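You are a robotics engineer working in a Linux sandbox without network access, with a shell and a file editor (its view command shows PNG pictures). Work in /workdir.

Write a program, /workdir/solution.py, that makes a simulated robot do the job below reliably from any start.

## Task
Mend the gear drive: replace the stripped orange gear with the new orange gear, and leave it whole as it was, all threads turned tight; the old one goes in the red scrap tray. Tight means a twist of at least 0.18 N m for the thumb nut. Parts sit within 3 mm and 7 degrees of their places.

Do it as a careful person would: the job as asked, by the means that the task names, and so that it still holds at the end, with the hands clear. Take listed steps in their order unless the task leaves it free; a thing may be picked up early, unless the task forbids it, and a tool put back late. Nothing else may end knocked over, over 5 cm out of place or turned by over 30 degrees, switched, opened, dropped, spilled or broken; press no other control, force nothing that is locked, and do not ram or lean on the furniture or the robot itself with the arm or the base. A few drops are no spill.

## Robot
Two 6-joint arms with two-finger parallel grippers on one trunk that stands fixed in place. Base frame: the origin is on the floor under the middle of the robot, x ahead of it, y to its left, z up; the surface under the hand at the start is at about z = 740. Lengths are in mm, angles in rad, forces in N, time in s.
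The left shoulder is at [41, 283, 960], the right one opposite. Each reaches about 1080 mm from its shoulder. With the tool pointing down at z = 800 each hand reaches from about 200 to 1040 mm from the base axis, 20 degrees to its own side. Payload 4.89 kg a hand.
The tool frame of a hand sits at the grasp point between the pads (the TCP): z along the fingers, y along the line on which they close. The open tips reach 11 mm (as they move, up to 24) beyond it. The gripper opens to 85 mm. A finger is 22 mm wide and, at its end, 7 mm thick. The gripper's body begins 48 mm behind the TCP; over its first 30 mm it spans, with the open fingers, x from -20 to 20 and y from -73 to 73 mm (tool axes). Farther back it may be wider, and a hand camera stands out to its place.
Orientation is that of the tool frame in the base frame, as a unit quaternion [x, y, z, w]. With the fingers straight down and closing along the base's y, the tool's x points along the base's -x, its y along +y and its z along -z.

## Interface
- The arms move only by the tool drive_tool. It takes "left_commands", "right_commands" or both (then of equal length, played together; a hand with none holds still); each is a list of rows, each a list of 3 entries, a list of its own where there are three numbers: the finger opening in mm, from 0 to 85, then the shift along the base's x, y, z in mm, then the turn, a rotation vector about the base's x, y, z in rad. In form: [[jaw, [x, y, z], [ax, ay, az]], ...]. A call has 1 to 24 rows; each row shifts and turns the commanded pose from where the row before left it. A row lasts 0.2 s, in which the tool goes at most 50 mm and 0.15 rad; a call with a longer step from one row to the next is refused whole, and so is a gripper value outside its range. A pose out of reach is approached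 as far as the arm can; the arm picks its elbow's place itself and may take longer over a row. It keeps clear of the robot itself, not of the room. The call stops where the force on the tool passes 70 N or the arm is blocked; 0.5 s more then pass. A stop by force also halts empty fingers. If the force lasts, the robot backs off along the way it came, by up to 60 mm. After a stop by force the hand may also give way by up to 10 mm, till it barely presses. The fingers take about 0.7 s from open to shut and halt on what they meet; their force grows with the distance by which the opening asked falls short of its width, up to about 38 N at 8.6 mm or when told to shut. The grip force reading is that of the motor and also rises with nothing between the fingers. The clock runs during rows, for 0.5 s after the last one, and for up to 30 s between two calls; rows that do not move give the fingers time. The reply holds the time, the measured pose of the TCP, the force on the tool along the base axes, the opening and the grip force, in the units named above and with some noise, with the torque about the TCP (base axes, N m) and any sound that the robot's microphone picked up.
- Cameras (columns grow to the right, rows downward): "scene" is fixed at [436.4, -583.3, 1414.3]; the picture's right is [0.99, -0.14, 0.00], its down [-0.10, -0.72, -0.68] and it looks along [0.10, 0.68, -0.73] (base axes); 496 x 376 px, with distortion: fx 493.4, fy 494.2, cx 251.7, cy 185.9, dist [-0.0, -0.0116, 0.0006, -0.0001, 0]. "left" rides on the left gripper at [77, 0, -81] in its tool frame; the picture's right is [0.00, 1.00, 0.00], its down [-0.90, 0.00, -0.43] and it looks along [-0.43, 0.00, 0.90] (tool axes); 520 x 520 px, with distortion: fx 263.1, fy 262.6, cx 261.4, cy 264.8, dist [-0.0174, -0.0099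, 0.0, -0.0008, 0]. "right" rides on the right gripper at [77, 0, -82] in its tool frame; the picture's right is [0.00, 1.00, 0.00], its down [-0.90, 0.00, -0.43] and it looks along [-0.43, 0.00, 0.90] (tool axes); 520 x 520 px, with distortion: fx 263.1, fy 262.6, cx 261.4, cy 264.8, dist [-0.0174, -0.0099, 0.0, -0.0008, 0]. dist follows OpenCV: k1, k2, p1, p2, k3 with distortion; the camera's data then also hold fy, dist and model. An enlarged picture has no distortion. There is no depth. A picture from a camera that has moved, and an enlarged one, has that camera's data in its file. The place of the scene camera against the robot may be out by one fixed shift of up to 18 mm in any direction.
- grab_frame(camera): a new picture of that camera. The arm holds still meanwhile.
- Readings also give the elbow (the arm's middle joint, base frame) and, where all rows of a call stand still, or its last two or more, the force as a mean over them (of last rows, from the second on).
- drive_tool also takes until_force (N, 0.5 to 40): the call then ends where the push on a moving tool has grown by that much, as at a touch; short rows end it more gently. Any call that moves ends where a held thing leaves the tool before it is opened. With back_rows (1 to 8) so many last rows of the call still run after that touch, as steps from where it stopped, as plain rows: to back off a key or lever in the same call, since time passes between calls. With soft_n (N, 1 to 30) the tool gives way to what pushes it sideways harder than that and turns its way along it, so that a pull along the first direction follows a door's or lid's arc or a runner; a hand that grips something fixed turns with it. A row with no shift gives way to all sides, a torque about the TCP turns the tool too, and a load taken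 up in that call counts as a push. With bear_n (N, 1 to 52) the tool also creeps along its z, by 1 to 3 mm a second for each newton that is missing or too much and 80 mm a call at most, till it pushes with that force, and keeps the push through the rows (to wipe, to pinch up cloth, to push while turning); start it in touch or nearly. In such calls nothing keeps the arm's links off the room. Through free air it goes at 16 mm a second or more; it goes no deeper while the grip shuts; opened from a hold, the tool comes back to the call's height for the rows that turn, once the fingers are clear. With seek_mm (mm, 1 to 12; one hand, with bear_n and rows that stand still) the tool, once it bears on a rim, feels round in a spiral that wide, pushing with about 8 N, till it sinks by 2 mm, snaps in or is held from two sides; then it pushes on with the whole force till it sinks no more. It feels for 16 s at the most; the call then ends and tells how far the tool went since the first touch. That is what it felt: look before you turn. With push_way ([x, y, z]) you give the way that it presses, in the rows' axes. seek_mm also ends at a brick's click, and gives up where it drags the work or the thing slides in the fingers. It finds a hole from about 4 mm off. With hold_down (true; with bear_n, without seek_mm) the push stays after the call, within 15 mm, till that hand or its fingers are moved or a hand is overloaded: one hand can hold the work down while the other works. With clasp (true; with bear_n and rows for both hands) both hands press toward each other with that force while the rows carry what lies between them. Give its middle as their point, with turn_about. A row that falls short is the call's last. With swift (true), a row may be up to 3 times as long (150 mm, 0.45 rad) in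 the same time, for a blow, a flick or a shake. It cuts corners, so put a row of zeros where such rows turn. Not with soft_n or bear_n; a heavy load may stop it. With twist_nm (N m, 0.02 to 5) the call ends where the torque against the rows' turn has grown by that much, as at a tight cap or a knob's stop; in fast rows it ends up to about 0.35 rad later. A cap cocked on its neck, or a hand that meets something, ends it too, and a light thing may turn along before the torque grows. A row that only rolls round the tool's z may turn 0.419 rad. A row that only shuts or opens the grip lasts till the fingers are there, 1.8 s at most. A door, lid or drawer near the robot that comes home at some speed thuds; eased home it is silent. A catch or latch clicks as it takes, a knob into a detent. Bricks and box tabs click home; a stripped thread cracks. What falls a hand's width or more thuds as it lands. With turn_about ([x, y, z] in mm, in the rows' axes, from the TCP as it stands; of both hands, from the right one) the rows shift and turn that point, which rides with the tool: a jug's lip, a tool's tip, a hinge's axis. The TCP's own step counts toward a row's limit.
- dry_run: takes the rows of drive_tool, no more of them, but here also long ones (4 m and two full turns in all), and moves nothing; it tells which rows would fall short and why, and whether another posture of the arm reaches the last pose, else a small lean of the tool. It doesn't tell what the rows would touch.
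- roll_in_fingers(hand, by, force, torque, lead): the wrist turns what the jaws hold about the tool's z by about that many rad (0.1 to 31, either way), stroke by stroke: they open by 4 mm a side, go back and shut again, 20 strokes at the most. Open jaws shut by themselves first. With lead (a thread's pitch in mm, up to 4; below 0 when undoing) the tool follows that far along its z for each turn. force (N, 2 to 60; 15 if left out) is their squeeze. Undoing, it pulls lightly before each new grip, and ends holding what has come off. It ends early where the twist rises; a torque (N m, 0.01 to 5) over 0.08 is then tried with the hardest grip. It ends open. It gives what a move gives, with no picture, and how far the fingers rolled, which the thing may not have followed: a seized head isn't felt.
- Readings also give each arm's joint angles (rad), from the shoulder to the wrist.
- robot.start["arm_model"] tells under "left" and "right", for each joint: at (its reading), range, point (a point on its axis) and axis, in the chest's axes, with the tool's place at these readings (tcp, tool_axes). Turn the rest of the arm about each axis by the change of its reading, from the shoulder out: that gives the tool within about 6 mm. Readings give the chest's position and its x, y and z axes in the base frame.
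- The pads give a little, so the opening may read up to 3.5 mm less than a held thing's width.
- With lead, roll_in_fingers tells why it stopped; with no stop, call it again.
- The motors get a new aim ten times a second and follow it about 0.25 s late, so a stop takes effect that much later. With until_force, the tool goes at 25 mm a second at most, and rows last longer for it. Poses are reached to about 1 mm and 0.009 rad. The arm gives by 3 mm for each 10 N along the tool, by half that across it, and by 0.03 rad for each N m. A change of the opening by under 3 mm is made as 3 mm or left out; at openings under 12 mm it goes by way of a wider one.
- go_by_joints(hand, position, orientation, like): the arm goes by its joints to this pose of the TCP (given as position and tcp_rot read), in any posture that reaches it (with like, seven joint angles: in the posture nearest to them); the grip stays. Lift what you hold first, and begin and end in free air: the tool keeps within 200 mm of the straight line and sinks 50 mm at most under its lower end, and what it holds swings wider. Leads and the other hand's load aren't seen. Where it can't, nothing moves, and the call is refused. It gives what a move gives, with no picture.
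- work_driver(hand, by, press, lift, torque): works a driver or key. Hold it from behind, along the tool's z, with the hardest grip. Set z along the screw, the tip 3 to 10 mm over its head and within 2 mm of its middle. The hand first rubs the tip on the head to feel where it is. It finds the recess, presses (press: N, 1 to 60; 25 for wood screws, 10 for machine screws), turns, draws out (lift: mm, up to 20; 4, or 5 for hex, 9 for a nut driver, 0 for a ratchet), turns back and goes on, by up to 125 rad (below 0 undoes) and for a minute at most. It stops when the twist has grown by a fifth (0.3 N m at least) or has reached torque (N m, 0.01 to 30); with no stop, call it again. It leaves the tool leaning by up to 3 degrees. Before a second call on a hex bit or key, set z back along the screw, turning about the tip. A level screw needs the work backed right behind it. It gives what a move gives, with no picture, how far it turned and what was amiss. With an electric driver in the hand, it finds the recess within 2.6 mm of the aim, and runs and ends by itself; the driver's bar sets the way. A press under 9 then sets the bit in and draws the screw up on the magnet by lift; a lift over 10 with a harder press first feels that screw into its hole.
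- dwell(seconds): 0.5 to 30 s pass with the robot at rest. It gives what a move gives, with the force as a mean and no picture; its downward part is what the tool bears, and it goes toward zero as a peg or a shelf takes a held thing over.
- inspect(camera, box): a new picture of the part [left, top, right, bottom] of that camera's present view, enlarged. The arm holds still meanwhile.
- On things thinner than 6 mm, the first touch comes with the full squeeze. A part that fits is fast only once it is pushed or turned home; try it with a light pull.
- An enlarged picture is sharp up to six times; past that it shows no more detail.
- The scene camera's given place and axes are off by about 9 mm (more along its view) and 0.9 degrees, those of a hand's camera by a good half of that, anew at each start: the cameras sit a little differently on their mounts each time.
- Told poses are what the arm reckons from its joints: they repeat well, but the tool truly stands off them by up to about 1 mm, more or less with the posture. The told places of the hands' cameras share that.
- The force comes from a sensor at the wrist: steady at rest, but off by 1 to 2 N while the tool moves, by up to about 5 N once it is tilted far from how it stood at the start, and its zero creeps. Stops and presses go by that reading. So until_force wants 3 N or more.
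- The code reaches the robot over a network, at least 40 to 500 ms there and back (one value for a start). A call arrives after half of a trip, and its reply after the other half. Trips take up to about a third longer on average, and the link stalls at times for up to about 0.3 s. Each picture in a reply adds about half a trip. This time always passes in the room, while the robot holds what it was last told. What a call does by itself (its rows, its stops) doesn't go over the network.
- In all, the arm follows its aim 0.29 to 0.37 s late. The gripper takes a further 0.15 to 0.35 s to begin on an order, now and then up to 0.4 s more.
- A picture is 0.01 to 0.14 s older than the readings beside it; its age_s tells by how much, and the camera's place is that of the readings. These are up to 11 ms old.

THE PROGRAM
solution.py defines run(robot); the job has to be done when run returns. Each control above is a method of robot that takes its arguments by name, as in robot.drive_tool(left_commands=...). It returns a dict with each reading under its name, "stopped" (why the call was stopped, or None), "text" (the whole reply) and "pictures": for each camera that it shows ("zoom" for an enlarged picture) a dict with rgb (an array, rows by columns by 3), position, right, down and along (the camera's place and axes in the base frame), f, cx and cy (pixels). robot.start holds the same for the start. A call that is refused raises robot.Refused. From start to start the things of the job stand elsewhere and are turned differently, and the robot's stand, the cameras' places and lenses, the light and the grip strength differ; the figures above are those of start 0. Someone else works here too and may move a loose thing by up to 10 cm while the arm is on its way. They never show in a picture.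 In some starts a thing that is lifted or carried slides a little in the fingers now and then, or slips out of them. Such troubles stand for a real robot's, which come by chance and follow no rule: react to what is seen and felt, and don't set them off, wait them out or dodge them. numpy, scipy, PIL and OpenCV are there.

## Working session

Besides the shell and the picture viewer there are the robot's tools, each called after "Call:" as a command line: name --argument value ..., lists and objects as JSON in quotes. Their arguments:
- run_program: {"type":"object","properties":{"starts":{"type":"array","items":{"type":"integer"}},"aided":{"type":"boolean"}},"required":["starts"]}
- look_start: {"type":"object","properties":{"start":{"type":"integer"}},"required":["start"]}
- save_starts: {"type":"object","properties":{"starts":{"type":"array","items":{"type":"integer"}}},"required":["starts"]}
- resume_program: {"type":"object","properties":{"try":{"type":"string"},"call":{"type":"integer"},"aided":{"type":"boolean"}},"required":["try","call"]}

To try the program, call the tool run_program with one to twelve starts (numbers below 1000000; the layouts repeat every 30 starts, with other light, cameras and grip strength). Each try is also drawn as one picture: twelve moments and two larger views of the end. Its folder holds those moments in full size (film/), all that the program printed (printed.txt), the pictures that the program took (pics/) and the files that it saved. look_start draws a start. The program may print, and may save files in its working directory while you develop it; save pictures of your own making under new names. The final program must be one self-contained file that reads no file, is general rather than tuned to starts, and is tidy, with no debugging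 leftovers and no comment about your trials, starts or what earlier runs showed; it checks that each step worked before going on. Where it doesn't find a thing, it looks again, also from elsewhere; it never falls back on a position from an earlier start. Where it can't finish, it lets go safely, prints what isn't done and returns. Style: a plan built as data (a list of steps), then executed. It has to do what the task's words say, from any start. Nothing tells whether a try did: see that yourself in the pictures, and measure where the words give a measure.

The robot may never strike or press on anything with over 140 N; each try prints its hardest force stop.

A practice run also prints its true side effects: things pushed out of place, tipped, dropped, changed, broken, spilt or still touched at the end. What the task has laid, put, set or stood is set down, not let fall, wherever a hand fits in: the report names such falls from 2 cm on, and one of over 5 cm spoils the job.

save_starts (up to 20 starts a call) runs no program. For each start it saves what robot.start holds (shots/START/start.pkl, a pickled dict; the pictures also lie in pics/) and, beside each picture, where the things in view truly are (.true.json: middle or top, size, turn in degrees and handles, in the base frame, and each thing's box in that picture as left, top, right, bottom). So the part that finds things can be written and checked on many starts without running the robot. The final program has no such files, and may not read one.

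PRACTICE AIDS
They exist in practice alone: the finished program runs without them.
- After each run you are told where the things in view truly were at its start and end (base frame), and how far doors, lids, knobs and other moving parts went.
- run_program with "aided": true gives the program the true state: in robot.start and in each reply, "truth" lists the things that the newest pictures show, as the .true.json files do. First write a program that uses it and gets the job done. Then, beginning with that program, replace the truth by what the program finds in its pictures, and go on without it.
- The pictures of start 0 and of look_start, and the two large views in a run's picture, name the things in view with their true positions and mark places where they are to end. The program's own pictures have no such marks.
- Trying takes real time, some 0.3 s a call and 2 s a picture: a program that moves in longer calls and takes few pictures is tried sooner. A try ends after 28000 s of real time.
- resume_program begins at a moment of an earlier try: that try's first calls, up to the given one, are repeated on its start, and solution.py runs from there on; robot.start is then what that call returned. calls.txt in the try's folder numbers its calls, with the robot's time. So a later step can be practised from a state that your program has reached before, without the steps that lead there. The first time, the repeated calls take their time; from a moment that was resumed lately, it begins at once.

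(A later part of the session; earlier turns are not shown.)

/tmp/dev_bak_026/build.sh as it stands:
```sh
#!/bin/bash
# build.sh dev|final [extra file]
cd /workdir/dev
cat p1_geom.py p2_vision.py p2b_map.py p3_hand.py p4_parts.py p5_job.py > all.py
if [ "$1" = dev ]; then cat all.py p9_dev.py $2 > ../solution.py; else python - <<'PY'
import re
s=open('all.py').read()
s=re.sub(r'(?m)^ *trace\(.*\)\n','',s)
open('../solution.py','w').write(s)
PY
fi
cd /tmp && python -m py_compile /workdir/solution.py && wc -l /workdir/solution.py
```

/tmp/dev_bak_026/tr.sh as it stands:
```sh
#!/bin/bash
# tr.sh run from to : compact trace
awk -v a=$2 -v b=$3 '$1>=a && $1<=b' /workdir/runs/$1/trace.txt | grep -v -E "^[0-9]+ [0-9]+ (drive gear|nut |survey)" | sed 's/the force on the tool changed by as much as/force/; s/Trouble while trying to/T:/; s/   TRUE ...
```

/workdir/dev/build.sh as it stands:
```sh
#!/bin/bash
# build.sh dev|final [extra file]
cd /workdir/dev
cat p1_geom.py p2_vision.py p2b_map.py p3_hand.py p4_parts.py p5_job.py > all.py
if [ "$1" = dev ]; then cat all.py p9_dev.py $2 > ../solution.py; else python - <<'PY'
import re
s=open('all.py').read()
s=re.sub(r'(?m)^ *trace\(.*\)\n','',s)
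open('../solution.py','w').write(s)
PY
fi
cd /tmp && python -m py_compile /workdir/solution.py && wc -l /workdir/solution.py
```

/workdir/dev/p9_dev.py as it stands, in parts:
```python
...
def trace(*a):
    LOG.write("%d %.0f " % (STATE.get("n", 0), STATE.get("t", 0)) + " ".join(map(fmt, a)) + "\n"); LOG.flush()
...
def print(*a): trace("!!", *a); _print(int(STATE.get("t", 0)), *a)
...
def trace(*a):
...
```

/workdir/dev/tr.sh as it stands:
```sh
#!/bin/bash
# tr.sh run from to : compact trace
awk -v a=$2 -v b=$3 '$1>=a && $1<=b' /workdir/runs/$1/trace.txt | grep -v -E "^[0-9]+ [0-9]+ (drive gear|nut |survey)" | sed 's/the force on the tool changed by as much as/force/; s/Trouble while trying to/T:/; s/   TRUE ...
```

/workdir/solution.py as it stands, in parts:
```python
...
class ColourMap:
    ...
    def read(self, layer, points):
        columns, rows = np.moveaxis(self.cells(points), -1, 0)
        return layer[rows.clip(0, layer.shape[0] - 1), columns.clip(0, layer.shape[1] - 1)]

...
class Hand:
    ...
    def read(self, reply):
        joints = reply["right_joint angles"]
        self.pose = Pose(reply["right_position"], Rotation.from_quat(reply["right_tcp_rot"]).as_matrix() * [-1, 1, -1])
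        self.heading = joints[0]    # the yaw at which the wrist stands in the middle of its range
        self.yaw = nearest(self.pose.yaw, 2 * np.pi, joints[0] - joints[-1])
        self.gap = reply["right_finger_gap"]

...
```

Call:
run_program --starts '[108,249,296,289,221,280,239,223,215,263,277,276]'

```text
start 108: the program ran to its end; ended at 975 s after 537 calls; force stops 0; side effects: none; picture: runs/032_start108/film.png
truly, at the start (base frame, mm): small green gear middle [490.0, -63.0, 782.0], turned -70.0 degrees; new orange gear middle [545.0, -300.0, 752.0], turned -11.0 degrees; large blue gear middle [490.0, -157.0, 782.0], turned -90.0 degrees; wooden strip middle [490.0, -110.0, 792.0], turned -90.0 degrees; thumb nut middle [490.0, -18.0, 802.0], turned -90.0 degrees; thumb nut middle [490.0, -202.0, 802.0], turned -90.0 degrees; stripped orange gear middle [490.0, -106.0, 782.0], turned -90.0 degrees; red scrap tray top [495.0, 125.0, 752.0], turned -90.0 degrees; red scrap tray middle [495.0, 125.0, 760.0], turned -90.0 degrees; folded red t-shirt middle [660.0, -653.0, 771.0], turned -89.0 degrees; folded blue t-shirt middle [668.0, -648.0, 750.0], turned -91.0 degrees; gear drive leaflet middle [768.0, -59.0, 873.0], turned -89.0 degrees; drive base middle [490.0, -110.0, 777.0], turned -90.0 degrees; yellow painting t-shirt middle [655.0, 421.0, 775.0], its own corners (two of the hem, then the upper outer ends) [[660.0, 502.0, 742.0], [678.0, 426.0, 741.0], [557.0, 405.0, 741.0], [728.0, 482.0, 743.0]], the middle of its top edge [602.0, 329.0, 742.0], 17% lying open; black work board middle [455.0, -110.0, 747.0], turned -90.0 degrees
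truly, at the end (base frame, mm): small green gear middle [491.0, -63.0, 782.0], turned -70.0 degrees; new orange gear middle [490.0, -106.0, 782.0], turned 60.0 degrees; large blue gear middle [490.0, -156.0, 782.0], turned -91.0 degrees; wooden strip middle [490.0, -110.0, 792.0], turned -90.0 degrees; thumb nut middle [491.0, -18.0, 802.0], turned -151.0 degrees; thumb nut middle [489.0, -202.0, 802.0], turned -69.0 degrees; stripped orange gear middle [496.0, 126.0, 756.0], turned -180.0 degrees; red scrap tray top [495.0, 125.0, 752.0], turned -90.0 degrees; red scrap tray middle [495.0, 125.0, 760.0], turned -90.0 degrees; drive base middle [490.0, -110.0, 777.0], turned -90.0 degrees; black work board middle [455.0, -110.0, 747.0], turned -90.0 degrees; gear drive leaflet middle [768.0, -59.0, 873.0], turned -89.0 degrees
974 The drive is mended and the stripped gear lies in the scrap tray.

start 249: the program ran to its end; ended at 990 s after 560 calls; force stops 0; side effects: none; picture: runs/032_start249/film.png
truly, at the start (base frame, mm): small green gear middle [540.0, -113.0, 782.0], turned -70.0 degrees; new orange gear middle [447.0, -191.0, 752.0], turned 6.0 degrees; large blue gear middle [540.0, -207.0, 782.0], turned -90.0 degrees; wooden strip middle [540.0, -160.0, 792.0], turned -90.0 degrees; thumb nut middle [540.0, -68.0, 802.0], turned -90.0 degrees; thumb nut middle [540.0, -252.0, 802.0], turned -90.0 degrees; stripped orange gear middle [540.0, -156.0, 782.0], turned -90.0 degrees; red scrap tray top [545.0, 75.0, 752.0], turned -90.0 degrees; red scrap tray middle [545.0, 75.0, 760.0], turned -90.0 degrees; yellow painting t-shirt middle [705.0, 371.0, 775.0], its own corners (two of the hem, then the upper outer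 ends) [[710.0, 452.0, 742.0], [728.0, 376.0, 741.0], [607.0, 355.0, 741.0], [778.0, 432.0, 743.0]], the middle of its top edge [652.0, 279.0, 742.0], 17% lying open; drive base middle [540.0, -160.0, 777.0], turned -90.0 degrees; black work board middle [505.0, -160.0, 747.0], turned -90.0 degrees; gear drive leaflet middle [799.0, -84.0, 873.0], turned -91.0 degrees
truly, at the end (base frame, mm): small green gear middle [541.0, -114.0, 782.0], turned -70.0 degrees; new orange gear middle [540.0, -155.0, 782.0], turned 150.0 degrees; large blue gear middle [540.0, -206.0, 782.0], turned -91.0 degrees; wooden strip middle [540.0, -159.0, 792.0], turned -91.0 degrees; thumb nut middle [541.0, -68.0, 802.0], turned -73.0 degrees; thumb nut middle [539.0, -252.0, 802.0], turned -75.0 degrees; stripped orange gear middle [545.0, 73.0, 756.0], turned -180.0 degrees; red scrap tray top [545.0, 75.0, 752.0], turned -90.0 degrees; red scrap tray middle [545.0, 75.0, 760.0], turned -90.0 degrees; gear drive leaflet middle [799.0, -84.0, 873.0], turned -91.0 degrees; drive base middle [540.0, -160.0, 777.0], turned -90.0 degrees; black work board middle [505.0, -160.0, 747.0], turned -90.0 degrees
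36 Trouble while trying to feel the height of the board: the bare board was not felt
989 The drive is mended and the stripped gear lies in the scrap tray.

start 296: the program ran to its end; ended at 824 s after 550 calls; force stops 0; side effects: none; picture: runs/032_start296/film.png
truly, at the start (base frame, mm): small green gear middle [440.0, -163.0, 782.0], turned -70.0 degrees; new orange gear middle [441.0, -426.0, 752.0], turned 46.0 degrees; large blue gear middle [440.0, -256.0, 782.0], turned -90.0 degrees; wooden strip middle [440.0, -210.0, 792.0], turned -90.0 degrees; thumb nut middle [440.0, -118.0, 802.0], turned -90.0 degrees; thumb nut middle [440.0, -302.0, 802.0], turned -90.0 degrees; stripped orange gear middle [440.0, -205.0, 782.0], turned -90.0 degrees; red scrap tray top [445.0, 25.0, 752.0], turned -90.0 degrees; gear drive leaflet middle [720.0, -72.0, 873.0], turned -91.0 degrees; red scrap tray middle [445.0, 25.0, 760.0], turned -90.0 degrees; folded red t-shirt middle [610.0, -753.0, 771.0], turned -89.0 degrees; yellow painting t-shirt middle [605.0, 321.0, 775.0], its own corners (two of the hem, then the upper outer ends) [[609.0, 402.0, 742.0], [628.0, 326.0, 741.0], [507.0, 305.0, 741.0], [678.0, 382.0, 743.0]], the middle of its top edge [552.0, 229.0, 742.0], 17% lying open; folded blue t-shirt middle [619.0, -748.0, 750.0], turned -91.0 degrees; drive base middle [440.0, -210.0, 777.0], turned -90.0 degrees; black work board middle [405.0, -210.0, 747.0], turned -90.0 degrees
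truly, at the end (base frame, mm): small green gear middle [440.0, -163.0, 782.0], turned -70.0 degrees; new orange gear middle [440.0, -205.0, 782.0], turned 119.0 degrees; large blue gear middle [439.0, -256.0, 782.0], turned -90.0 degrees; wooden strip middle [440.0, -209.0, 792.0], turned -90.0 degrees; thumb nut middle [441.0, -118.0, 802.0], turned -72.0 degrees; thumb nut middle [439.0, -302.0, 802.0], turned -65.0 degrees; stripped orange gear middle [445.0, 25.0, 756.0], turned 180.0 degrees; red scrap tray top [445.0, 25.0, 752.0], turned -90.0 degrees; red scrap tray middle [445.0, 25.0, 760.0], turned -90.0 degrees; gear drive leaflet middle [720.0, -72.0, 873.0], turned -91.0 degrees; drive base middle [440.0, -210.0, 777.0], turned -90.0 degrees; black work board middle [405.0, -210.0, 747.0], turned -90.0 degrees
823 The drive is mended and the stripped gear lies in the scrap tray.

start 289: the program ran to its end; ended at 804 s after 524 calls; force stops 0; side effects: none; picture: runs/032_start289/film.png
truly, at the start (base frame, mm): small green gear middle [490.0, -63.0, 782.0], turned -70.0 degrees; new orange gear middle [519.0, -281.0, 752.0], turned -24.0 degrees; large blue gear middle [490.0, -157.0, 782.0], turned -90.0 degrees; wooden strip middle [490.0, -110.0, 792.0], turned -90.0 degrees; thumb nut middle [490.0, -18.0, 802.0], turned -90.0 degrees; thumb nut middle [490.0, -202.0, 802.0], turned -90.0 degrees; stripped orange gear middle [490.0, -106.0, 782.0], turned -90.0 degrees; red scrap tray top [495.0, 125.0, 752.0], turned -90.0 degrees; red scrap tray middle [495.0, 125.0, 760.0], turned -90.0 degrees; yellow painting t-shirt middle [655.0, 421.0, 775.0], its own corners (two of the hem, then the upper outer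 ends) [[660.0, 502.0, 742.0], [678.0, 426.0, 741.0], [557.0, 405.0, 741.0], [728.0, 482.0, 743.0]], the middle of its top edge [602.0, 329.0, 742.0], 17% lying open; drive base middle [490.0, -110.0, 777.0], turned -90.0 degrees; gear drive leaflet middle [766.0, -54.0, 873.0], turned -100.0 degrees; folded red t-shirt middle [660.0, -653.0, 771.0], turned -89.0 degrees; black work board middle [455.0, -110.0, 747.0], turned -90.0 degrees; folded blue t-shirt middle [668.0, -648.0, 750.0], turned -91.0 degrees
truly, at the end (base frame, mm): small green gear middle [490.0, -63.0, 782.0], turned -70.0 degrees; new orange gear middle [490.0, -106.0, 782.0], turned 29.0 degrees; large blue gear middle [490.0, -156.0, 782.0], turned -91.0 degrees; wooden strip middle [490.0, -110.0, 792.0], turned -90.0 degrees; thumb nut middle [491.0, -18.0, 802.0], turned -138.0 degrees; thumb nut middle [489.0, -202.0, 802.0], turned -70.0 degrees; stripped orange gear middle [495.0, 125.0, 756.0], turned 180.0 degrees; red scrap tray top [495.0, 125.0, 752.0], turned -90.0 degrees; red scrap tray middle [495.0, 125.0, 760.0], turned -90.0 degrees; drive base middle [490.0, -110.0, 777.0], turned -90.0 degrees; gear drive leaflet middle [766.0, -54.0, 873.0], turned -100.0 degrees; black work board middle [455.0, -110.0, 747.0], turned -90.0 degrees
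803 The drive is mended and the stripped gear lies in the scrap tray.

start 221: the program ran to its end; ended at 895 s after 553 calls; force stops 0; side effects: none; picture: runs/032_start221/film.png
truly, at the start (base frame, mm): small green gear middle [490.0, -63.0, 782.0], turned -70.0 degrees; new orange gear middle [582.0, -170.0, 752.0], turned 15.0 degrees; large blue gear middle [490.0, -156.0, 782.0], turned -90.0 degrees; wooden strip middle [490.0, -110.0, 792.0], turned -90.0 degrees; thumb nut middle [490.0, -18.0, 802.0], turned -90.0 degrees; thumb nut middle [490.0, -202.0, 802.0], turned -90.0 degrees; stripped orange gear middle [490.0, -105.0, 782.0], turned -90.0 degrees; red scrap tray top [495.0, 125.0, 752.0], turned -90.0 degrees; red scrap tray middle [495.0, 125.0, 760.0], turned -90.0 degrees; yellow painting t-shirt middle [655.0, 421.0, 775.0], its own corners (two of the hem, then the upper outer ends) [[659.0, 502.0, 742.0], [678.0, 426.0, 741.0], [557.0, 405.0, 741.0], [728.0, 482.0, 743.0]], the middle of its top edge [602.0, 329.0, 742.0], 17% lying open; gear drive leaflet middle [796.0, -54.0, 873.0], turned -101.0 degrees; drive base middle [490.0, -110.0, 777.0], turned -90.0 degrees; black work board middle [455.0, -110.0, 747.0], turned -90.0 degrees
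truly, at the end (base frame, mm): small green gear middle [490.0, -62.0, 782.0], turned -70.0 degrees; new orange gear middle [490.0, -105.0, 782.0], turned 90.0 degrees; large blue gear middle [490.0, -155.0, 782.0], turned -90.0 degrees; wooden strip middle [491.0, -109.0, 792.0], turned -90.0 degrees; thumb nut middle [491.0, -17.0, 802.0], turned -75.0 degrees; thumb nut middle [489.0, -201.0, 802.0], turned -76.0 degrees; stripped orange gear middle [495.0, 125.0, 756.0], turned -180.0 degrees; red scrap tray top [495.0, 125.0, 752.0], turned -90.0 degrees; red scrap tray middle [495.0, 125.0, 760.0], turned -90.0 degrees; drive base middle [490.0, -109.0, 777.0], turned -90.0 degrees; black work board middle [455.0, -110.0, 747.0], turned -90.0 degrees; gear drive leaflet middle [796.0, -54.0, 873.0], turned -101.0 degrees
894 The drive is mended and the stripped gear lies in the scrap tray.

start 280: the program ran to its end; ended at 860 s after 572 calls; force stops 0; side effects: none; picture: runs/032_start280/film.png
truly, at the start (base frame, mm): small green gear middle [490.0, -63.0, 782.0], turned -70.0 degrees; new orange gear middle [380.0, -287.0, 752.0], turned -74.0 degrees; large blue gear middle [490.0, -157.0, 782.0], turned -90.0 degrees; wooden strip middle [490.0, -110.0, 792.0], turned -90.0 degrees; thumb nut middle [490.0, -18.0, 802.0], turned -90.0 degrees; thumb nut middle [490.0, -202.0, 802.0], turned -90.0 degrees; stripped orange gear middle [490.0, -106.0, 782.0], turned -90.0 degrees; red scrap tray top [495.0, 125.0, 752.0], turned -90.0 degrees; gear drive leaflet middle [750.0, -81.0, 873.0], turned -83.0 degrees; drive base middle [490.0, -110.0, 777.0], turned -90.0 degrees; yellow painting t-shirt middle [655.0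, 421.0, 775.0], its own corners (two of the hem, then the upper outer ends) [[660.0, 502.0, 742.0], [678.0, 426.0, 741.0], [557.0, 405.0, 741.0], [728.0, 482.0, 743.0]], the middle of its top edge [602.0, 329.0, 742.0], 17% lying open; black work board middle [455.0, -110.0, 747.0], turned -90.0 degrees; red scrap tray middle [495.0, 125.0, 760.0], turned -90.0 degrees
truly, at the end (base frame, mm): small green gear middle [490.0, -64.0, 782.0], turned -70.0 degrees; new orange gear middle [490.0, -106.0, 782.0], turned 30.0 degrees; large blue gear middle [490.0, -156.0, 782.0], turned -91.0 degrees; wooden strip middle [490.0, -109.0, 792.0], turned -91.0 degrees; thumb nut middle [491.0, -18.0, 802.0], turned 2.0 degrees; thumb nut middle [489.0, -202.0, 802.0], turned -74.0 degrees; stripped orange gear middle [496.0, 125.0, 756.0], turned 180.0 degrees; red scrap tray top [495.0, 125.0, 752.0], turned -90.0 degrees; red scrap tray middle [495.0, 125.0, 760.0], turned -90.0 degrees; drive base middle [490.0, -110.0, 777.0], turned -90.0 degrees; black work board middle [455.0, -110.0, 747.0], turned -90.0 degrees; gear drive leaflet middle [750.0, -81.0, 873.0], turned -83.0 degrees
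651 Trouble while trying to put the first nut on its stud: the fingers missed the first nut
860 The drive is mended and the stripped gear lies in the scrap tray.

start 239: the program ran to its end; ended at 913 s after 549 calls; force stops 0; side effects: none; picture: runs/032_start239/film.png
truly, at the start (base frame, mm): small green gear middle [440.0, 37.0, 782.0], turned -70.0 degrees; new orange gear middle [365.0, -168.0, 752.0], turned 68.0 degrees; large blue gear middle [440.0, -57.0, 782.0], turned -90.0 degrees; wooden strip middle [440.0, -10.0, 792.0], turned -90.0 degrees; thumb nut middle [440.0, 82.0, 802.0], turned -90.0 degrees; thumb nut middle [440.0, -102.0, 802.0], turned -90.0 degrees; stripped orange gear middle [440.0, -6.0, 782.0], turned -90.0 degrees; red scrap tray top [445.0, 225.0, 752.0], turned -90.0 degrees; gear drive leaflet middle [689.0, 26.0, 873.0], turned -90.0 degrees; red scrap tray middle [445.0, 225.0, 760.0], turned -90.0 degrees; drive base middle [440.0, -10.0, 777.0], turned -90.0 degrees; black work board middle [405.0, -10.0, 747.0], turned -90.0 degrees; yellow painting t-shirt middle [605.0, 521.0, 775.0], its own corners (two of the hem, then the upper outer ends) [[610.0, 602.0, 742.0], [628.0, 526.0, 741.0], [507.0, 505.0, 741.0], [678.0, 582.0, 743.0]], the middle of its top edge [552.0, 429.0, 742.0], 17% lying open
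truly, at the end (base frame, mm): small green gear middle [441.0, 37.0, 782.0], turned -71.0 degrees; new orange gear middle [441.0, -5.0, 782.0], turned 179.0 degrees; large blue gear middle [440.0, -56.0, 782.0], turned -91.0 degrees; wooden strip middle [440.0, -10.0, 792.0], turned -90.0 degrees; thumb nut middle [441.0, 82.0, 802.0], turned -145.0 degrees; thumb nut middle [440.0, -102.0, 802.0], turned -140.0 degrees; stripped orange gear middle [445.0, 224.0, 756.0], turned 180.0 degrees; red scrap tray top [445.0, 225.0, 752.0], turned -90.0 degrees; red scrap tray middle [445.0, 225.0, 760.0], turned -90.0 degrees; yellow painting t-shirt middle [605.0, 521.0, 775.0], its own corners (two of the hem, then the upper outer ends) [[610.0, 602.0, 742.0], [628.0, 526.0, 741.0], [507.0, 505.0, 741.0], [678.0, 582.0, 743.0]], the middle of its top edge [552.0, 429.0, 742.0], 17% lying open; drive base middle [440.0, -10.0, 777.0], turned -90.0 degrees; gear drive leaflet middle [689.0, 26.0, 873.0], turned -90.0 degrees; black work board middle [405.0, -10.0, 747.0], turned -90.0 degrees
913 The drive is mended and the stripped gear lies in the scrap tray.

start 223: the program ran to its end; ended at 1104 s after 584 calls; force stops 0; side effects: none; picture: runs/032_start223/film.png
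truly, at the start (base frame, mm): small green gear middle [540.0, -13.0, 782.0], turned -70.0 degrees; new orange gear middle [454.0, -234.0, 752.0], turned -141.0 degrees; large blue gear middle [540.0, -107.0, 782.0], turned -90.0 degrees; wooden strip middle [540.0, -60.0, 792.0], turned -90.0 degrees; thumb nut middle [540.0, 32.0, 802.0], turned -90.0 degrees; thumb nut middle [540.0, -152.0, 802.0], turned -90.0 degrees; stripped orange gear middle [540.0, -56.0, 782.0], turned -90.0 degrees; red scrap tray top [545.0, 175.0, 752.0], turned -90.0 degrees; red scrap tray middle [545.0, 175.0, 760.0], turned -90.0 degrees; yellow painting t-shirt middle [705.0, 471.0, 775.0], its own corners (two of the hem, then the upper outer ends) [[710.0, 552.0, 742.0], [728.0, 476.0, 741.0], [607.0, 455.0, 741.0], [778.0, 532.0, 743.0]], the middle of its top edge [652.0, 379.0, 742.0], 17% lying open; gear drive leaflet middle [846.0, -54.0, 873.0], turned -97.0 degrees; drive base middle [540.0, -60.0, 777.0], turned -90.0 degrees; black work board middle [505.0, -60.0, 747.0], turned -90.0 degrees; folded red t-shirt middle [710.0, -603.0, 771.0], turned -89.0 degrees; folded blue t-shirt middle [718.0, -598.0, 750.0], turned -91.0 degrees
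truly, at the end (base frame, mm): small green gear middle [540.0, -13.0, 782.0], turned -71.0 degrees; new orange gear middle [540.0, -55.0, 782.0], turned -31.0 degrees; large blue gear middle [539.0, -106.0, 782.0], turned -90.0 degrees; wooden strip middle [540.0, -59.0, 792.0], turned -90.0 degrees; thumb nut middle [541.0, 32.0, 802.0], turned 177.0 degrees; thumb nut middle [539.0, -152.0, 802.0], turned -78.0 degrees; stripped orange gear middle [545.0, 174.0, 756.0], turned 179.0 degrees; red scrap tray top [545.0, 175.0, 752.0], turned -90.0 degrees; red scrap tray middle [545.0, 175.0, 760.0], turned -90.0 degrees; drive base middle [540.0, -60.0, 777.0], turned -90.0 degrees; black work board middle [505.0, -60.0, 747.0], turned -90.0 degrees
635 Trouble while trying to put the second nut on its stud: the arm was stopped (stopped in row 4 (right hand): the held thing left the tool; the commanded pose is now the measured one)
1103 The drive is mended and the stripped gear lies in the scrap tray.

start 215: the program ran to its end; ended at 912 s after 564 calls; force stops 0; side effects: none; picture: runs/032_start215/film.png
truly, at the start (base frame, mm): small green gear middle [490.0, -63.0, 782.0], turned -70.0 degrees; new orange gear middle [373.0, -110.0, 752.0], turned 60.0 degrees; large blue gear middle [490.0, -157.0, 782.0], turned -90.0 degrees; wooden strip middle [490.0, -110.0, 792.0], turned -90.0 degrees; thumb nut middle [490.0, -18.0, 802.0], turned -90.0 degrees; thumb nut middle [490.0, -202.0, 802.0], turned -90.0 degrees; stripped orange gear middle [490.0, -106.0, 782.0], turned -90.0 degrees; red scrap tray top [495.0, 125.0, 752.0], turned -90.0 degrees; red scrap tray middle [495.0, 125.0, 760.0], turned -90.0 degrees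; yellow painting t-shirt middle [655.0, 421.0, 775.0], its own corners (two of the hem, then the upper outer ends) [[660.0, 502.0, 742.0], [678.0, 426.0, 741.0], [557.0, 405.0, 741.0], [728.0, 482.0, 743.0]], the middle of its top edge [602.0, 329.0, 742.0], 17% lying open; gear drive leaflet middle [773.0, -47.0, 873.0], turned -80.0 degrees; drive base middle [490.0, -110.0, 777.0], turned -90.0 degrees; black work board middle [455.0, -110.0, 747.0], turned -90.0 degrees; folded red t-shirt middle [660.0, -653.0, 771.0], turned -89.0 degrees
truly, at the end (base frame, mm): small green gear middle [491.0, -64.0, 782.0], turned -71.0 degrees; new orange gear middle [490.0, -106.0, 782.0], turned 149.0 degrees; large blue gear middle [489.0, -156.0, 782.0], turned -91.0 degrees; wooden strip middle [490.0, -110.0, 792.0], turned -90.0 degrees; thumb nut middle [490.0, -18.0, 802.0], turned -73.0 degrees; thumb nut middle [489.0, -202.0, 802.0], turned -71.0 degrees; stripped orange gear middle [495.0, 125.0, 756.0], turned 180.0 degrees; red scrap tray top [495.0, 125.0, 752.0], turned -90.0 degrees; red scrap tray middle [495.0, 125.0, 760.0], turned -90.0 degrees; drive base middle [490.0, -110.0, 777.0], turned -90.0 degrees; gear drive leaflet middle [773.0, -47.0, 873.0], turned -80.0 degrees; black work board middle [455.0, -110.0, 747.0], turned -90.0 degrees
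718 Trouble while trying to put the first nut on its stud: the first nut has slipped out of the fingers
912 The drive is mended and the stripped gear lies in the scrap tray.

start 263: the program ran to its end; ended at 812 s after 513 calls; force stops 0; side effects: none; picture: runs/032_start263/film.png
truly, at the start (base frame, mm): small green gear middle [590.0, -163.0, 782.0], turned -70.0 degrees; new orange gear middle [468.0, -244.0, 752.0], turned 28.0 degrees; large blue gear middle [590.0, -256.0, 782.0], turned -90.0 degrees; wooden strip middle [590.0, -210.0, 792.0], turned -90.0 degrees; thumb nut middle [590.0, -118.0, 802.0], turned -90.0 degrees; thumb nut middle [590.0, -302.0, 802.0], turned -90.0 degrees; stripped orange gear middle [590.0, -205.0, 782.0], turned -90.0 degrees; red scrap tray top [574.0, -27.0, 752.0], turned 91.0 degrees; red scrap tray middle [574.0, -27.0, 760.0], turned 91.0 degrees; folded red t-shirt middle [760.0, -753.0, 771.0], turned -89.0 degrees; drive base middle [590.0, -210.0, 777.0], turned -90.0 degrees; folded blue t-shirt middle [769.0, -748.0, 750.0], turned -91.0 degrees; black work board middle [555.0, -210.0, 747.0], turned -90.0 degrees; gear drive leaflet middle [880.0, -149.0, 873.0], turned -106.0 degrees
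truly, at the end (base frame, mm): small green gear middle [590.0, -163.0, 782.0], turned -70.0 degrees; new orange gear middle [590.0, -205.0, 782.0], turned 60.0 degrees; large blue gear middle [590.0, -255.0, 782.0], turned -90.0 degrees; wooden strip middle [591.0, -210.0, 792.0], turned -90.0 degrees; thumb nut middle [591.0, -117.0, 802.0], turned -142.0 degrees; thumb nut middle [589.0, -301.0, 802.0], turned -140.0 degrees; stripped orange gear middle [575.0, -27.0, 756.0], turned -180.0 degrees; red scrap tray top [574.0, -27.0, 752.0], turned 91.0 degrees; red scrap tray middle [574.0, -27.0, 760.0], turned 91.0 degrees; drive base middle [590.0, -209.0, 777.0], turned -90.0 degrees; black work board middle [555.0, -210.0, 747.0], turned -90.0 degrees; gear drive leaflet middle [880.0, -149.0, 873.0], turned -106.0 degrees
811 The drive is mended and the stripped gear lies in the scrap tray.

start 277: the program ran to its end; ended at 954 s after 547 calls; force stops 0; side effects: none; picture: runs/032_start277/film.png
truly, at the start (base frame, mm): small green gear middle [440.0, -63.0, 782.0], turned -70.0 degrees; new orange gear middle [395.0, -296.0, 752.0], turned 139.0 degrees; large blue gear middle [440.0, -157.0, 782.0], turned -90.0 degrees; wooden strip middle [440.0, -110.0, 792.0], turned -90.0 degrees; thumb nut middle [440.0, -18.0, 802.0], turned -90.0 degrees; thumb nut middle [440.0, -202.0, 802.0], turned -90.0 degrees; stripped orange gear middle [440.0, -106.0, 782.0], turned -90.0 degrees; red scrap tray top [445.0, 125.0, 752.0], turned -90.0 degrees; yellow painting t-shirt middle [605.0, 421.0, 775.0], its own corners (two of the hem, then the upper outer ends) [[610.0, 502.0, 742.0], [628.0, 426.0, 741.0], [507.0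, 405.0, 741.0], [678.0, 482.0, 743.0]], the middle of its top edge [552.0, 329.0, 742.0], 17% lying open; gear drive leaflet middle [706.0, -29.0, 873.0], turned -92.0 degrees; drive base middle [440.0, -110.0, 777.0], turned -90.0 degrees; red scrap tray middle [445.0, 125.0, 760.0], turned -90.0 degrees; black work board middle [405.0, -110.0, 747.0], turned -90.0 degrees; folded red t-shirt middle [610.0, -653.0, 771.0], turned -89.0 degrees; folded blue t-shirt middle [618.0, -648.0, 750.0], turned -91.0 degrees
truly, at the end (base frame, mm): small green gear middle [440.0, -64.0, 782.0], turned -71.0 degrees; new orange gear middle [439.0, -106.0, 782.0], turned -151.0 degrees; large blue gear middle [439.0, -157.0, 782.0], turned -91.0 degrees; wooden strip middle [439.0, -110.0, 792.0], turned -91.0 degrees; thumb nut middle [440.0, -18.0, 802.0], turned -78.0 degrees; thumb nut middle [439.0, -202.0, 802.0], turned -79.0 degrees; stripped orange gear middle [446.0, 125.0, 756.0], turned -180.0 degrees; red scrap tray top [445.0, 125.0, 752.0], turned -90.0 degrees; red scrap tray middle [445.0, 125.0, 760.0], turned -90.0 degrees; gear drive leaflet middle [706.0, -29.0, 873.0], turned -92.0 degrees; drive base middle [440.0, -110.0, 777.0], turned -90.0 degrees; yellow painting t-shirt middle [605.0, 421.0, 775.0], its own corners (two of the hem, then the upper outer ends) [[610.0, 502.0, 742.0], [628.0, 426.0, 741.0], [507.0, 405.0, 741.0], [678.0, 482.0, 743.0]], the middle of its top edge [552.0, 329.0, 742.0], 17% lying open; black work board middle [405.0, -110.0, 747.0], turned -90.0 degrees
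954 The drive is mended and the stripped gear lies in the scrap tray.

start 276: the program ran to its end; ended at 839 s after 535 calls; force stops 0; side effects: none; picture: runs/032_start276/film.png
truly, at the start (base frame, mm): small green gear middle [440.0, 37.0, 782.0], turned -70.0 degrees; new orange gear middle [383.0, -225.0, 752.0], turned -56.0 degrees; large blue gear middle [440.0, -57.0, 782.0], turned -90.0 degrees; wooden strip middle [440.0, -10.0, 792.0], turned -90.0 degrees; thumb nut middle [440.0, 82.0, 802.0], turned -90.0 degrees; thumb nut middle [440.0, -102.0, 802.0], turned -90.0 degrees; stripped orange gear middle [440.0, -6.0, 782.0], turned -90.0 degrees; red scrap tray top [445.0, 225.0, 752.0], turned -90.0 degrees; drive base middle [440.0, -10.0, 777.0], turned -90.0 degrees; gear drive leaflet middle [739.0, 43.0, 873.0], turned -92.0 degrees; yellow painting t-shirt middle [605.0, 521.0, 775.0], its own corners (two of the hem, then the upper outer ends) [[610.0, 602.0, 742.0], [628.0, 526.0, 741.0], [507.0, 505.0, 741.0], [678.0, 582.0, 743.0]], the middle of its top edge [552.0, 429.0, 742.0], 17% lying open; black work board middle [405.0, -10.0, 747.0], turned -90.0 degrees; red scrap tray middle [445.0, 225.0, 760.0], turned -90.0 degrees
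truly, at the end (base frame, mm): small green gear middle [440.0, 36.0, 782.0], turned -70.0 degrees; new orange gear middle [439.0, -6.0, 782.0], turned 30.0 degrees; large blue gear middle [440.0, -56.0, 782.0], turned -91.0 degrees; wooden strip middle [440.0, -10.0, 792.0], turned -90.0 degrees; thumb nut middle [440.0, 82.0, 802.0], turned -78.0 degrees; thumb nut middle [439.0, -102.0, 802.0], turned -74.0 degrees; stripped orange gear middle [444.0, 226.0, 756.0], turned -180.0 degrees; red scrap tray top [445.0, 225.0, 752.0], turned -90.0 degrees; red scrap tray middle [445.0, 225.0, 760.0], turned -90.0 degrees; yellow painting t-shirt middle [605.0, 521.0, 775.0], its own corners (two of the hem, then the upper outer ends) [[610.0, 602.0, 742.0], [628.0, 526.0, 741.0], [507.0, 505.0, 741.0], [678.0, 582.0, 743.0]], the middle of its top edge [552.0, 429.0, 742.0], 17% lying open; drive base middle [440.0, -10.0, 777.0], turned -90.0 degrees; black work board middle [405.0, -10.0, 747.0], turned -90.0 degrees; gear drive leaflet middle [739.0, 43.0, 873.0], turned -92.0 degrees
839 The drive is mended and the stripped gear lies in the scrap tray.
```

```bash
cd /workdir/dev; cat > tight.py <<'E'
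import glob,sys
for f in sorted(glob.glob(f'/workdir/runs/{sys.argv[1]}_*/trace.txt')):
    out=[];cur=[]
    for l in open(f):
        w=l.split()
        if len(w)>3 and w[2]=='proof': cur.append(float(w[3]))
        elif len(w)>3 and w[2]=='step' and cur: out.append('%d steps, last %.2f'%(len(cur),cur[-1])); cur=[]
    print(f.split('/')[-2],out)
E
python tight.py 032; grep -n "!! Trouble" ../runs/032_start{223,215,280}/trace.txt | cut -c1-120
```

```text
032_start108 ['13 steps, last 0.34', '19 steps, last 0.32']
032_start215 ['16 steps, last 0.36', '18 steps, last 0.32']
032_start221 ['14 steps, last 0.33', '17 steps, last 0.31']
032_start223 ['19 steps, last 0.31', '21 steps, last 0.33']
032_start239 ['19 steps, last 0.30', '7 steps, last 0.31']
032_start249 ['15 steps, last 0.32', '19 steps, last 0.44']
032_start263 ['14 steps, last 0.32', '8 steps, last 0.32']
032_start276 ['16 steps, last 0.34', '14 steps, last 0.32']
032_start277 ['16 steps, last 0.31', '14 steps, last 0.31']
032_start280 ['14 steps, last 0.31', '19 steps, last 0.41']
032_start289 ['7 steps, last 0.33', '18 steps, last 0.31']
032_start296 ['20 steps, last 0.31', '15 steps, last 0.34']
../runs/032_start223/trace.txt:177:318 635 !! Trouble while trying to put the second nut on its stud: the arm was stoppe
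../runs/032_start215/trace.txt:230:433 718 !! Trouble while trying to put the first nut on its stud: the first nut has s
../runs/032_start280/trace.txt:226:417 652 !! Trouble while trying to put the first nut on its stud: the fingers missed 
```

```bash
cd /workdir/dev; ./tr.sh 032_start223 305 375 150; echo; ./tr.sh 032_start215 415 470 150; echo; ./tr.sh 032_start280 405 440 150; echo;  ./tr.sh 032_start249 15 40 150
```

```text
308 612 drive (539.7 -59.4 747.6 y0.4 l-0.0,0.0) 0.79
310 617 locate nut 0.89 0.97 (440.3 4.3 763.1 y-3.1 l-0.1,0.1)
310 617 looks 0.95 0.44
310 617 collar 0.08
316 630 grasp second nut (440.5 4.3 774.1 y1.2 l0.0,0.0) (440.6 4.2 774.8 y0.8 l0.1,0.1) 27.11 27.90
318 635   stop: row 4 : the held thing left the tool; the commanded  [0.0, 0.1, 0.3] [0.01, 0.01, 0.0] [440.2, 4.2, 849.5]
318 635 !! T: put the second nut on its stud: the arm was stopped (stopped in row 4 (right hand): the held thing left the tool; the commanded pose is 
319 636 step put the second nut on its stud
323 639 drive (539.8 -59.2 747.6 y0.4 l-0.0,-0.0) 0.83
325 643 locate nut 0.88 0.96 (439.2 4.5 763.1 y4.9 l-0.1,0.0)
325 643 looks 0.95 0.40
325 643 collar 0.03
330 656 grasp second nut (439.4 4.5 774.1 y9.5 l0.0,0.0) (439.6 4.6 774.3 y9.3 l-0.0,0.3) 27.11 27.60
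335 664 locate nut 0.80 0.96 (539.0 32.7 830.6 y1.9 l-0.8,-0.4)
335 664 held second nut (0.0 0.6 -10.2 y-3.2 l-0.6,-0.4) 27.60
336 667 settled (539.2 32.4 834.4 y3.6 l0.8,0.3) (539.3 32.2 825.5 y3.6 l0.6,0.4)
337 669   stop: row 7 : force  [-0.6, -0.1, 2.3] [-0.05, -0.1, 0.02] [539.2, 32.4, 825.6]
338 669 locate nut 0.86 0.95 (539.0 32.8 815.4 y0.2 l-0.1,0.0)
338 669 held second nut (-0.1 0.6 -9.9 y-3.4 l-0.7,-0.1) 27.60
338 669 proud second nut 0.31 (539.2 32.4 825.6 y3.6 l0.6,0.2) (539.3 32.2 825.5 y3.6 l0.6,0.4)
339 672 step screw the second nut down
349 688 locate nut 0.91 1.00 (539.0 32.7 815.6 y0.3 l-0.1,0.1)
353 698 locate nut 0.85 0.95 (539.3 32.7 814.9 y72.3 l-0.1,0.3)
357 710 locate nut 0.82 0.90 (539.6 32.9 813.9 y144.4 l0.0,0.3)
361 721 locate nut 0.88 0.86 (539.6 32.6 813.0 y-143.5 l0.1,0.3)
365 732 locate nut 0.89 0.94 (539.4 32.6 812.3 y-71.9 l-0.0,0.3)
369 742 locate nut 0.78 0.88 (539.4 32.8 811.5 y-0.2 l0.1,0.2)
373 753 locate nut 0.81 0.92 (539.5 32.5 810.8 y72.5 l0.1,0.1)

415 692 locate nut 0.78 0.92 (490.0 -18.3 810.7 y52.7 l0.1,-0.5)
417 695 step put the first nut on its stud
421 698 drive (489.8 -110.0 748.0 y-0.4 l-0.0,-0.0) 0.84
423 701 locate nut 0.81 0.94 (395.6 -29.5 764.1 y67.9 l0.2,-0.1)
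423 701 looks 0.95 0.44
423 701 collar 0.31
431 715 grasp first nut (396.0 -29.5 774.4 y-0.5 l0.0,-0.0) (395.6 -29.6 773.9 y-0.6 l0.1,0.1) 27.11 25.90
432 717   stop: row 7 : the held thing left the tool; the commanded  [0.7, -0.1, -0.4] [0.02, 0.12, -0.02] [395.6, -29.5, 796.9]
433 718 !! T: put the first nut on its stud: the first nut has slipped out of the fingers
435 723 step put the first nut on its stud
439 725 drive (489.9 -110.2 748.1 y-0.3 l-0.0,-0.0) 0.84
441 728 locate nut 0.83 0.96 (395.1 -29.9 763.8 y68.5 l0.1,0.1)
441 728 looks 0.95 0.46
441 728 collar 0.33
446 738 grasp first nut (395.5 -29.8 774.4 y1.1 l0.0,0.0) (395.4 -29.9 774.7 y1.0 l0.2,0.1) 27.11 25.90
451 747 locate nut 0.84 0.92 (489.8 -202.5 830.3 y71.1 l2.6,-0.0)
451 747 held first nut (-0.3 -0.4 -10.6 y67.1 l2.5,-0.1) 25.90
452 749 settled (489.4 -201.4 835.0 y4.5 l-2.5,0.1) (489.7 -201.3 826.4 y4.5 l-2.5,-0.1)
453 751   stop: row 7 : force  [0.6, -0.4, 0.7] [0.08, 0.09, -0.01] [489.7, -201.6, 827.1]
454 751 locate nut 0.89 0.90 (489.2 -202.6 816.8 y72.0 l0.0,0.2)
454 751 held first nut (-0.5 -0.5 -10.4 y67.4 l2.5,-0.0) 25.90
454 751 proud first nut 0.87 (489.7 -201.6 827.1 y4.5 l-2.4,0.0) (489.7 -201.3 826.4 y4.5 l-2.5,-0.1)
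455 753 step screw the first nut down
460 758 locate nut 0.87 0.98 (489.4 -202.5 816.6 y72.1 l0.0,0.0)
464 766 locate nut 0.82 0.91 (489.5 -202.3 815.7 y144.1 l-0.1,0.1)
468 775 locate nut 0.83 0.97 (489.8 -202.4 814.8 y-143.9 l-0.0,-0.1)

405 635 step put the first nut on its stud
409 637 drive (489.7 -109.9 748.0 y-0.3 l-0.0,-0.0) 0.84
411 640 locate nut 0.84 0.94 (393.1 -178.5 763.5 y67.2 l-0.0,0.1)
411 640 looks 0.95 0.38
411 640 collar 0.07
416 650 grasp first nut (393.3 -178.5 774.5 y-0.3 l0.0,-0.0) (393.7 -178.2 774.3 y-0.5 l0.2,-0.2) 27.11 0.00
417 652 !! T: put the first nut on its stud: the fingers missed the first nut
420 658 step put the first nut on its stud
424 660 drive (489.4 -110.0 748.0 y-0.3 l-0.0,-0.0) 0.80
426 662 locate nut 0.34 0.36 (406.9 -184.6 767.2 y71.6 l-0.1,-0.3)
437 666 search first nut 0.84 (379.8 -109.6 763.0 y12.9 l0.0,0.0)
439 671 locate nut 0.83 0.96 (379.9 -109.1 763.5 y9.3 l0.0,-0.0)
439 671 looks 0.95 0.30
439 671 collar 0.14

17 14 search new gear 0.68 (450.3 -188.4 757.0 y5.0 l0.0,0.0)
19 22 locate new 0.79 0.98 (451.0 -187.4 755.2 y5.9 l-0.4,0.0)
19 22 looks 0.94 0.02
19 22 step feel the height of the board
24 32   stop: row 6 : force  [0.4, -0.3, 0.7] [0.04, 0.02, 0.04] [432.8, -117.7, 780.4]
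27 37 !! T: feel the height of the board: the bare board was not felt
29 40 step feel the height of the board
34 52   stop: row 15 : force [0.8, -0.5, 1.0] [0.12, 0.1, 0.02] [433.7, -256.5, 771.5]
34 52 floor 748.02
35 54 step calibrate the hand's camera
37 55 locate new 0.16 0.19 (438.4 -183.6 739.8 y-0.9 l-1.5,1.0)
```

```bash
cd /workdir/dev; mkdir -p v3; cp p*.py v3/; ./build.sh final; cp ../solution.py v3/solution_final.py; cat > lint.py <<'E'
import ast,re,collections,builtins
s=open('/workdir/solution.py').read(); t=ast.parse(s)
for i,l in enumerate(s.split('\n'),1):
    if len(l)>120: print(i,len(l),l.strip()[:200])
words=collections.Counter(re.findall(r'\w+',s))
defs=[]
for n in ast.walk(t):
    if isinstance(n,(ast.FunctionDef,ast.ClassDef)): defs.append(n.name)
    if isinstance(n,ast.Name) and isinstance(n.ctx,ast.Store): defs.append(n.id)
    if isinstance(n,ast.Attribute) and isinstance(n.ctx,ast.Store): defs.append(n.attr)
print('once:',[d for d in set(defs) if words[d]<2])
loads={n.attr for n in ast.walk(t) if isinstance(n,ast.Attribute) and isinstance(n.ctx,ast.Load)}
print('attr never read:',{n.attr for n in ast.walk(t) if isinstance(n,ast.Attribute) and isinstance(n.ctx,ast.Store)}-loads)
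for f in ast.walk(t):
    if isinstance(f,ast.FunctionDef):
        st={n.id for n in ast.walk(f) if isinstance(n,ast.Name) and isinstance(n.ctx,ast.Store)}|{a.arg for a in f.args.args}
        ld={n.id for n in ast.walk(f) if isinstance(n,ast.Name) and isinstance(n.ctx,ast.Load)}
        u=st-ld-{'_','self'}
        if u: print('unused in',f.name,u)
known=set(defs)|set(dir(builtins))|{a.arg for f in ast.walk(t) if isinstance(f,(ast.FunctionDef,ast.Lambda)) for a in f.args.args+[x for x in (f.args.vararg,f.args.kwarg) if x]}|{'np','cv2','Rotation','dataclass','trouble'}
print('unknown:',{n.id for n in ast.walk(t) if isinstance(n,ast.Name)}-known)
E
python lint.py
```

```text
1637 /workdir/solution.py
315 127 image = cv2.GaussianBlur(cv2.resize(view.rgb, None, fx=scale, fy=scale, interpolation=cv2.INTER_AREA), (0, 0), 0.7)
318 132 self.layers.append((view.camera, np.float32(view.focal * scale), ((view.centre + 0.5) * scale - 0.5).astype(np.float32),
323 121 return np.concatenate([self.score_batch(places[k:k + 500], axes[k:k + 500]) for k in range(0, len(places), 500)])
342 121 agreement += (shown * (found[..., 0] * (dv * dv - du * du) - 2 * found[..., 1] * du * dv) / size).sum(axis=1)
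351 121 return possible * likeness / weights * agreement / np.sqrt((length + 1) * len(self.layers) * len(self.edges) / 2)
448 121 if 92 < min(sides) < 125 and 103 < max(sides) < 135 and patch.sum() * self.cell ** 2 > 0.55 * np.prod(sides):
545 126 axes = [turned(start.lean + tip * s) @ turned((start_yaw + swing * s) * UP) for s in np.linspace(0, 1, count + 1)]
671 128 face_edges(rim, -self.rim_height, -1, True), face_edges(self.underside, -thickness, -1, False)])
706 124 STRIP = Kind(rectangle(10, 106, spacing=3), np.vstack([circle(3.75, y) for y in (*STUDS, BLUE_PEG, ORANGE_PEG, GREEN_PEG)]),
740 130 collar = fit(views, kind.underside, rim.raised(kind.thickness - kind.rim_height), [0.3, 0.3, 0.3, FIXED, FIXED, FIXED])[1]
751 121 score, pose = max((match(views, kind.outline, guess * Pose((0, 0, rise)), reach, yaws, kind.cell) for rise in rises),
759 126 roll = np.where(chance.random(count) < 0.2, np.pi / 2, chance.normal(0, 28 * DEG, count)) + np.pi * (np.arange(count) % 2)
822 122 crowded = sum((points[deepest, :, 2] < ground(points[deepest], room)).any() for room in (2, 4, 8))
824 123 flush * Pose((0, 0, -overlaps[deepest])), right - left, right - left + 2 * margin))
839 126 CALIBRATION_VIEWS = [(0, 0, 250, 0), (15, -90, 112, 0), (15, 90, 112, 0), (0, 0, 102, 1.7), (0, 0, 102, 0), (0, 0, 102, -1.7)]
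885 121 """Go to a pose, or to the carrying height above it. Parts go slowly, so that they don't fly far if they slip."""
887 125 self.hand.move(pose.at_height(max(pose.t[2], self.carry_height)), pace=40 if self.carried is None else 14, rest=rest)
967 127 score, pose = match(views, shape, self.drive * Pose((0, y, GEAR_TOP)), 16, np.arange(0, 360 / teeth, 2) * DEG, 0.4)
977 132 drive = fit(views, PEG_TIPS, self.drive_between(blue.t, green.t), [0.6, 0.6, FIXED, FIXED, FIXED, 0.01], (0.9, 0.6, 0.4))[0]
978 121 drive, support, _ = fit(views, lambda eye: np.vstack([PEG_TIPS, *posts, *(stud_outline(y, eye) for y in shown)]),
997 123 self.tray = ColourMap(self.hand.whole_view(), self.floor + TRAY_RIM, 1.0).tray(self.map.places(self.board))
1041 127 pose = fit(views, kind.outline, Pose.level(*pose.t[:2], guess.t[2], pose.yaw), [2, 2, FIXED, FIXED, FIXED, 0.1])[0]
1080 134 score, pose = hunt(views, kind, *tumbles(kind, near, self.ground(self.others(part), np.inf), self.chance), avoid, self.chance)
1082 126 score, pose = max((hunt(views, kind, np.tile(guess.t, (100, 1)), np.tile(guess.axes, (100, 1, 1)), avoid, self.chance)
1084 126 pose, support, _ = fit(views, lambda eye: outline_seen(kind.edges, eye), kind.face_up(pose), [2, 2, 2, 0.1, 0.1, 0.1])
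1101 124 places = [self.drive * Pose((x, y, 0)) for x in (-120, 20, 160) for y in (-250, -90, 90, 250) if any(aside)]
1112 125 for reach, rises in ((5.0, (0.0, -2.5)), (14.0, (0.0, -3.0, 3.0, -6.0, 6.0, -9.0))) if self.holds_squarely() else ():
1125 132 return self.held.tilt < 25 * DEG and np.linalg.norm(self.held.t[:2]) < 12 and self.held_gap > 0.65 * self.carried.kind.width
1285 122 points = np.vstack([hand.at(hand_points(self.hand.gap, 6)), (hand * self.held).at(part.kind.points) + UP])
1288 131 (points[:, 2] >= ground(points, 4) - 0.1).all() and self.hand.reaches(hand.raised(-10), self.carry_height):
1329 129 if hand.pose.t[2] > self.floor + height + 12 and not self.look_closely(nut, nut.pose, 12.0, (0.0, 3.0, -3.0, 6.0, -6.0)):
1359 131 if colours.read(colours.coloured(0, 181), pose.at(lattice(range(-20, 21, 2), range(-30, 31, 2), 0))).mean() > 0.02:
1391 122 [5, 5, FIXED, FIXED, FIXED, 0.1], (2, 1.5, 1, 0.7, 0.5, 0.5), Pose().nudged(rough[2:]))
once: ['__mul__', '__call__']
attr never read: set()
unused in search_board {'score'}
unknown: set()
```

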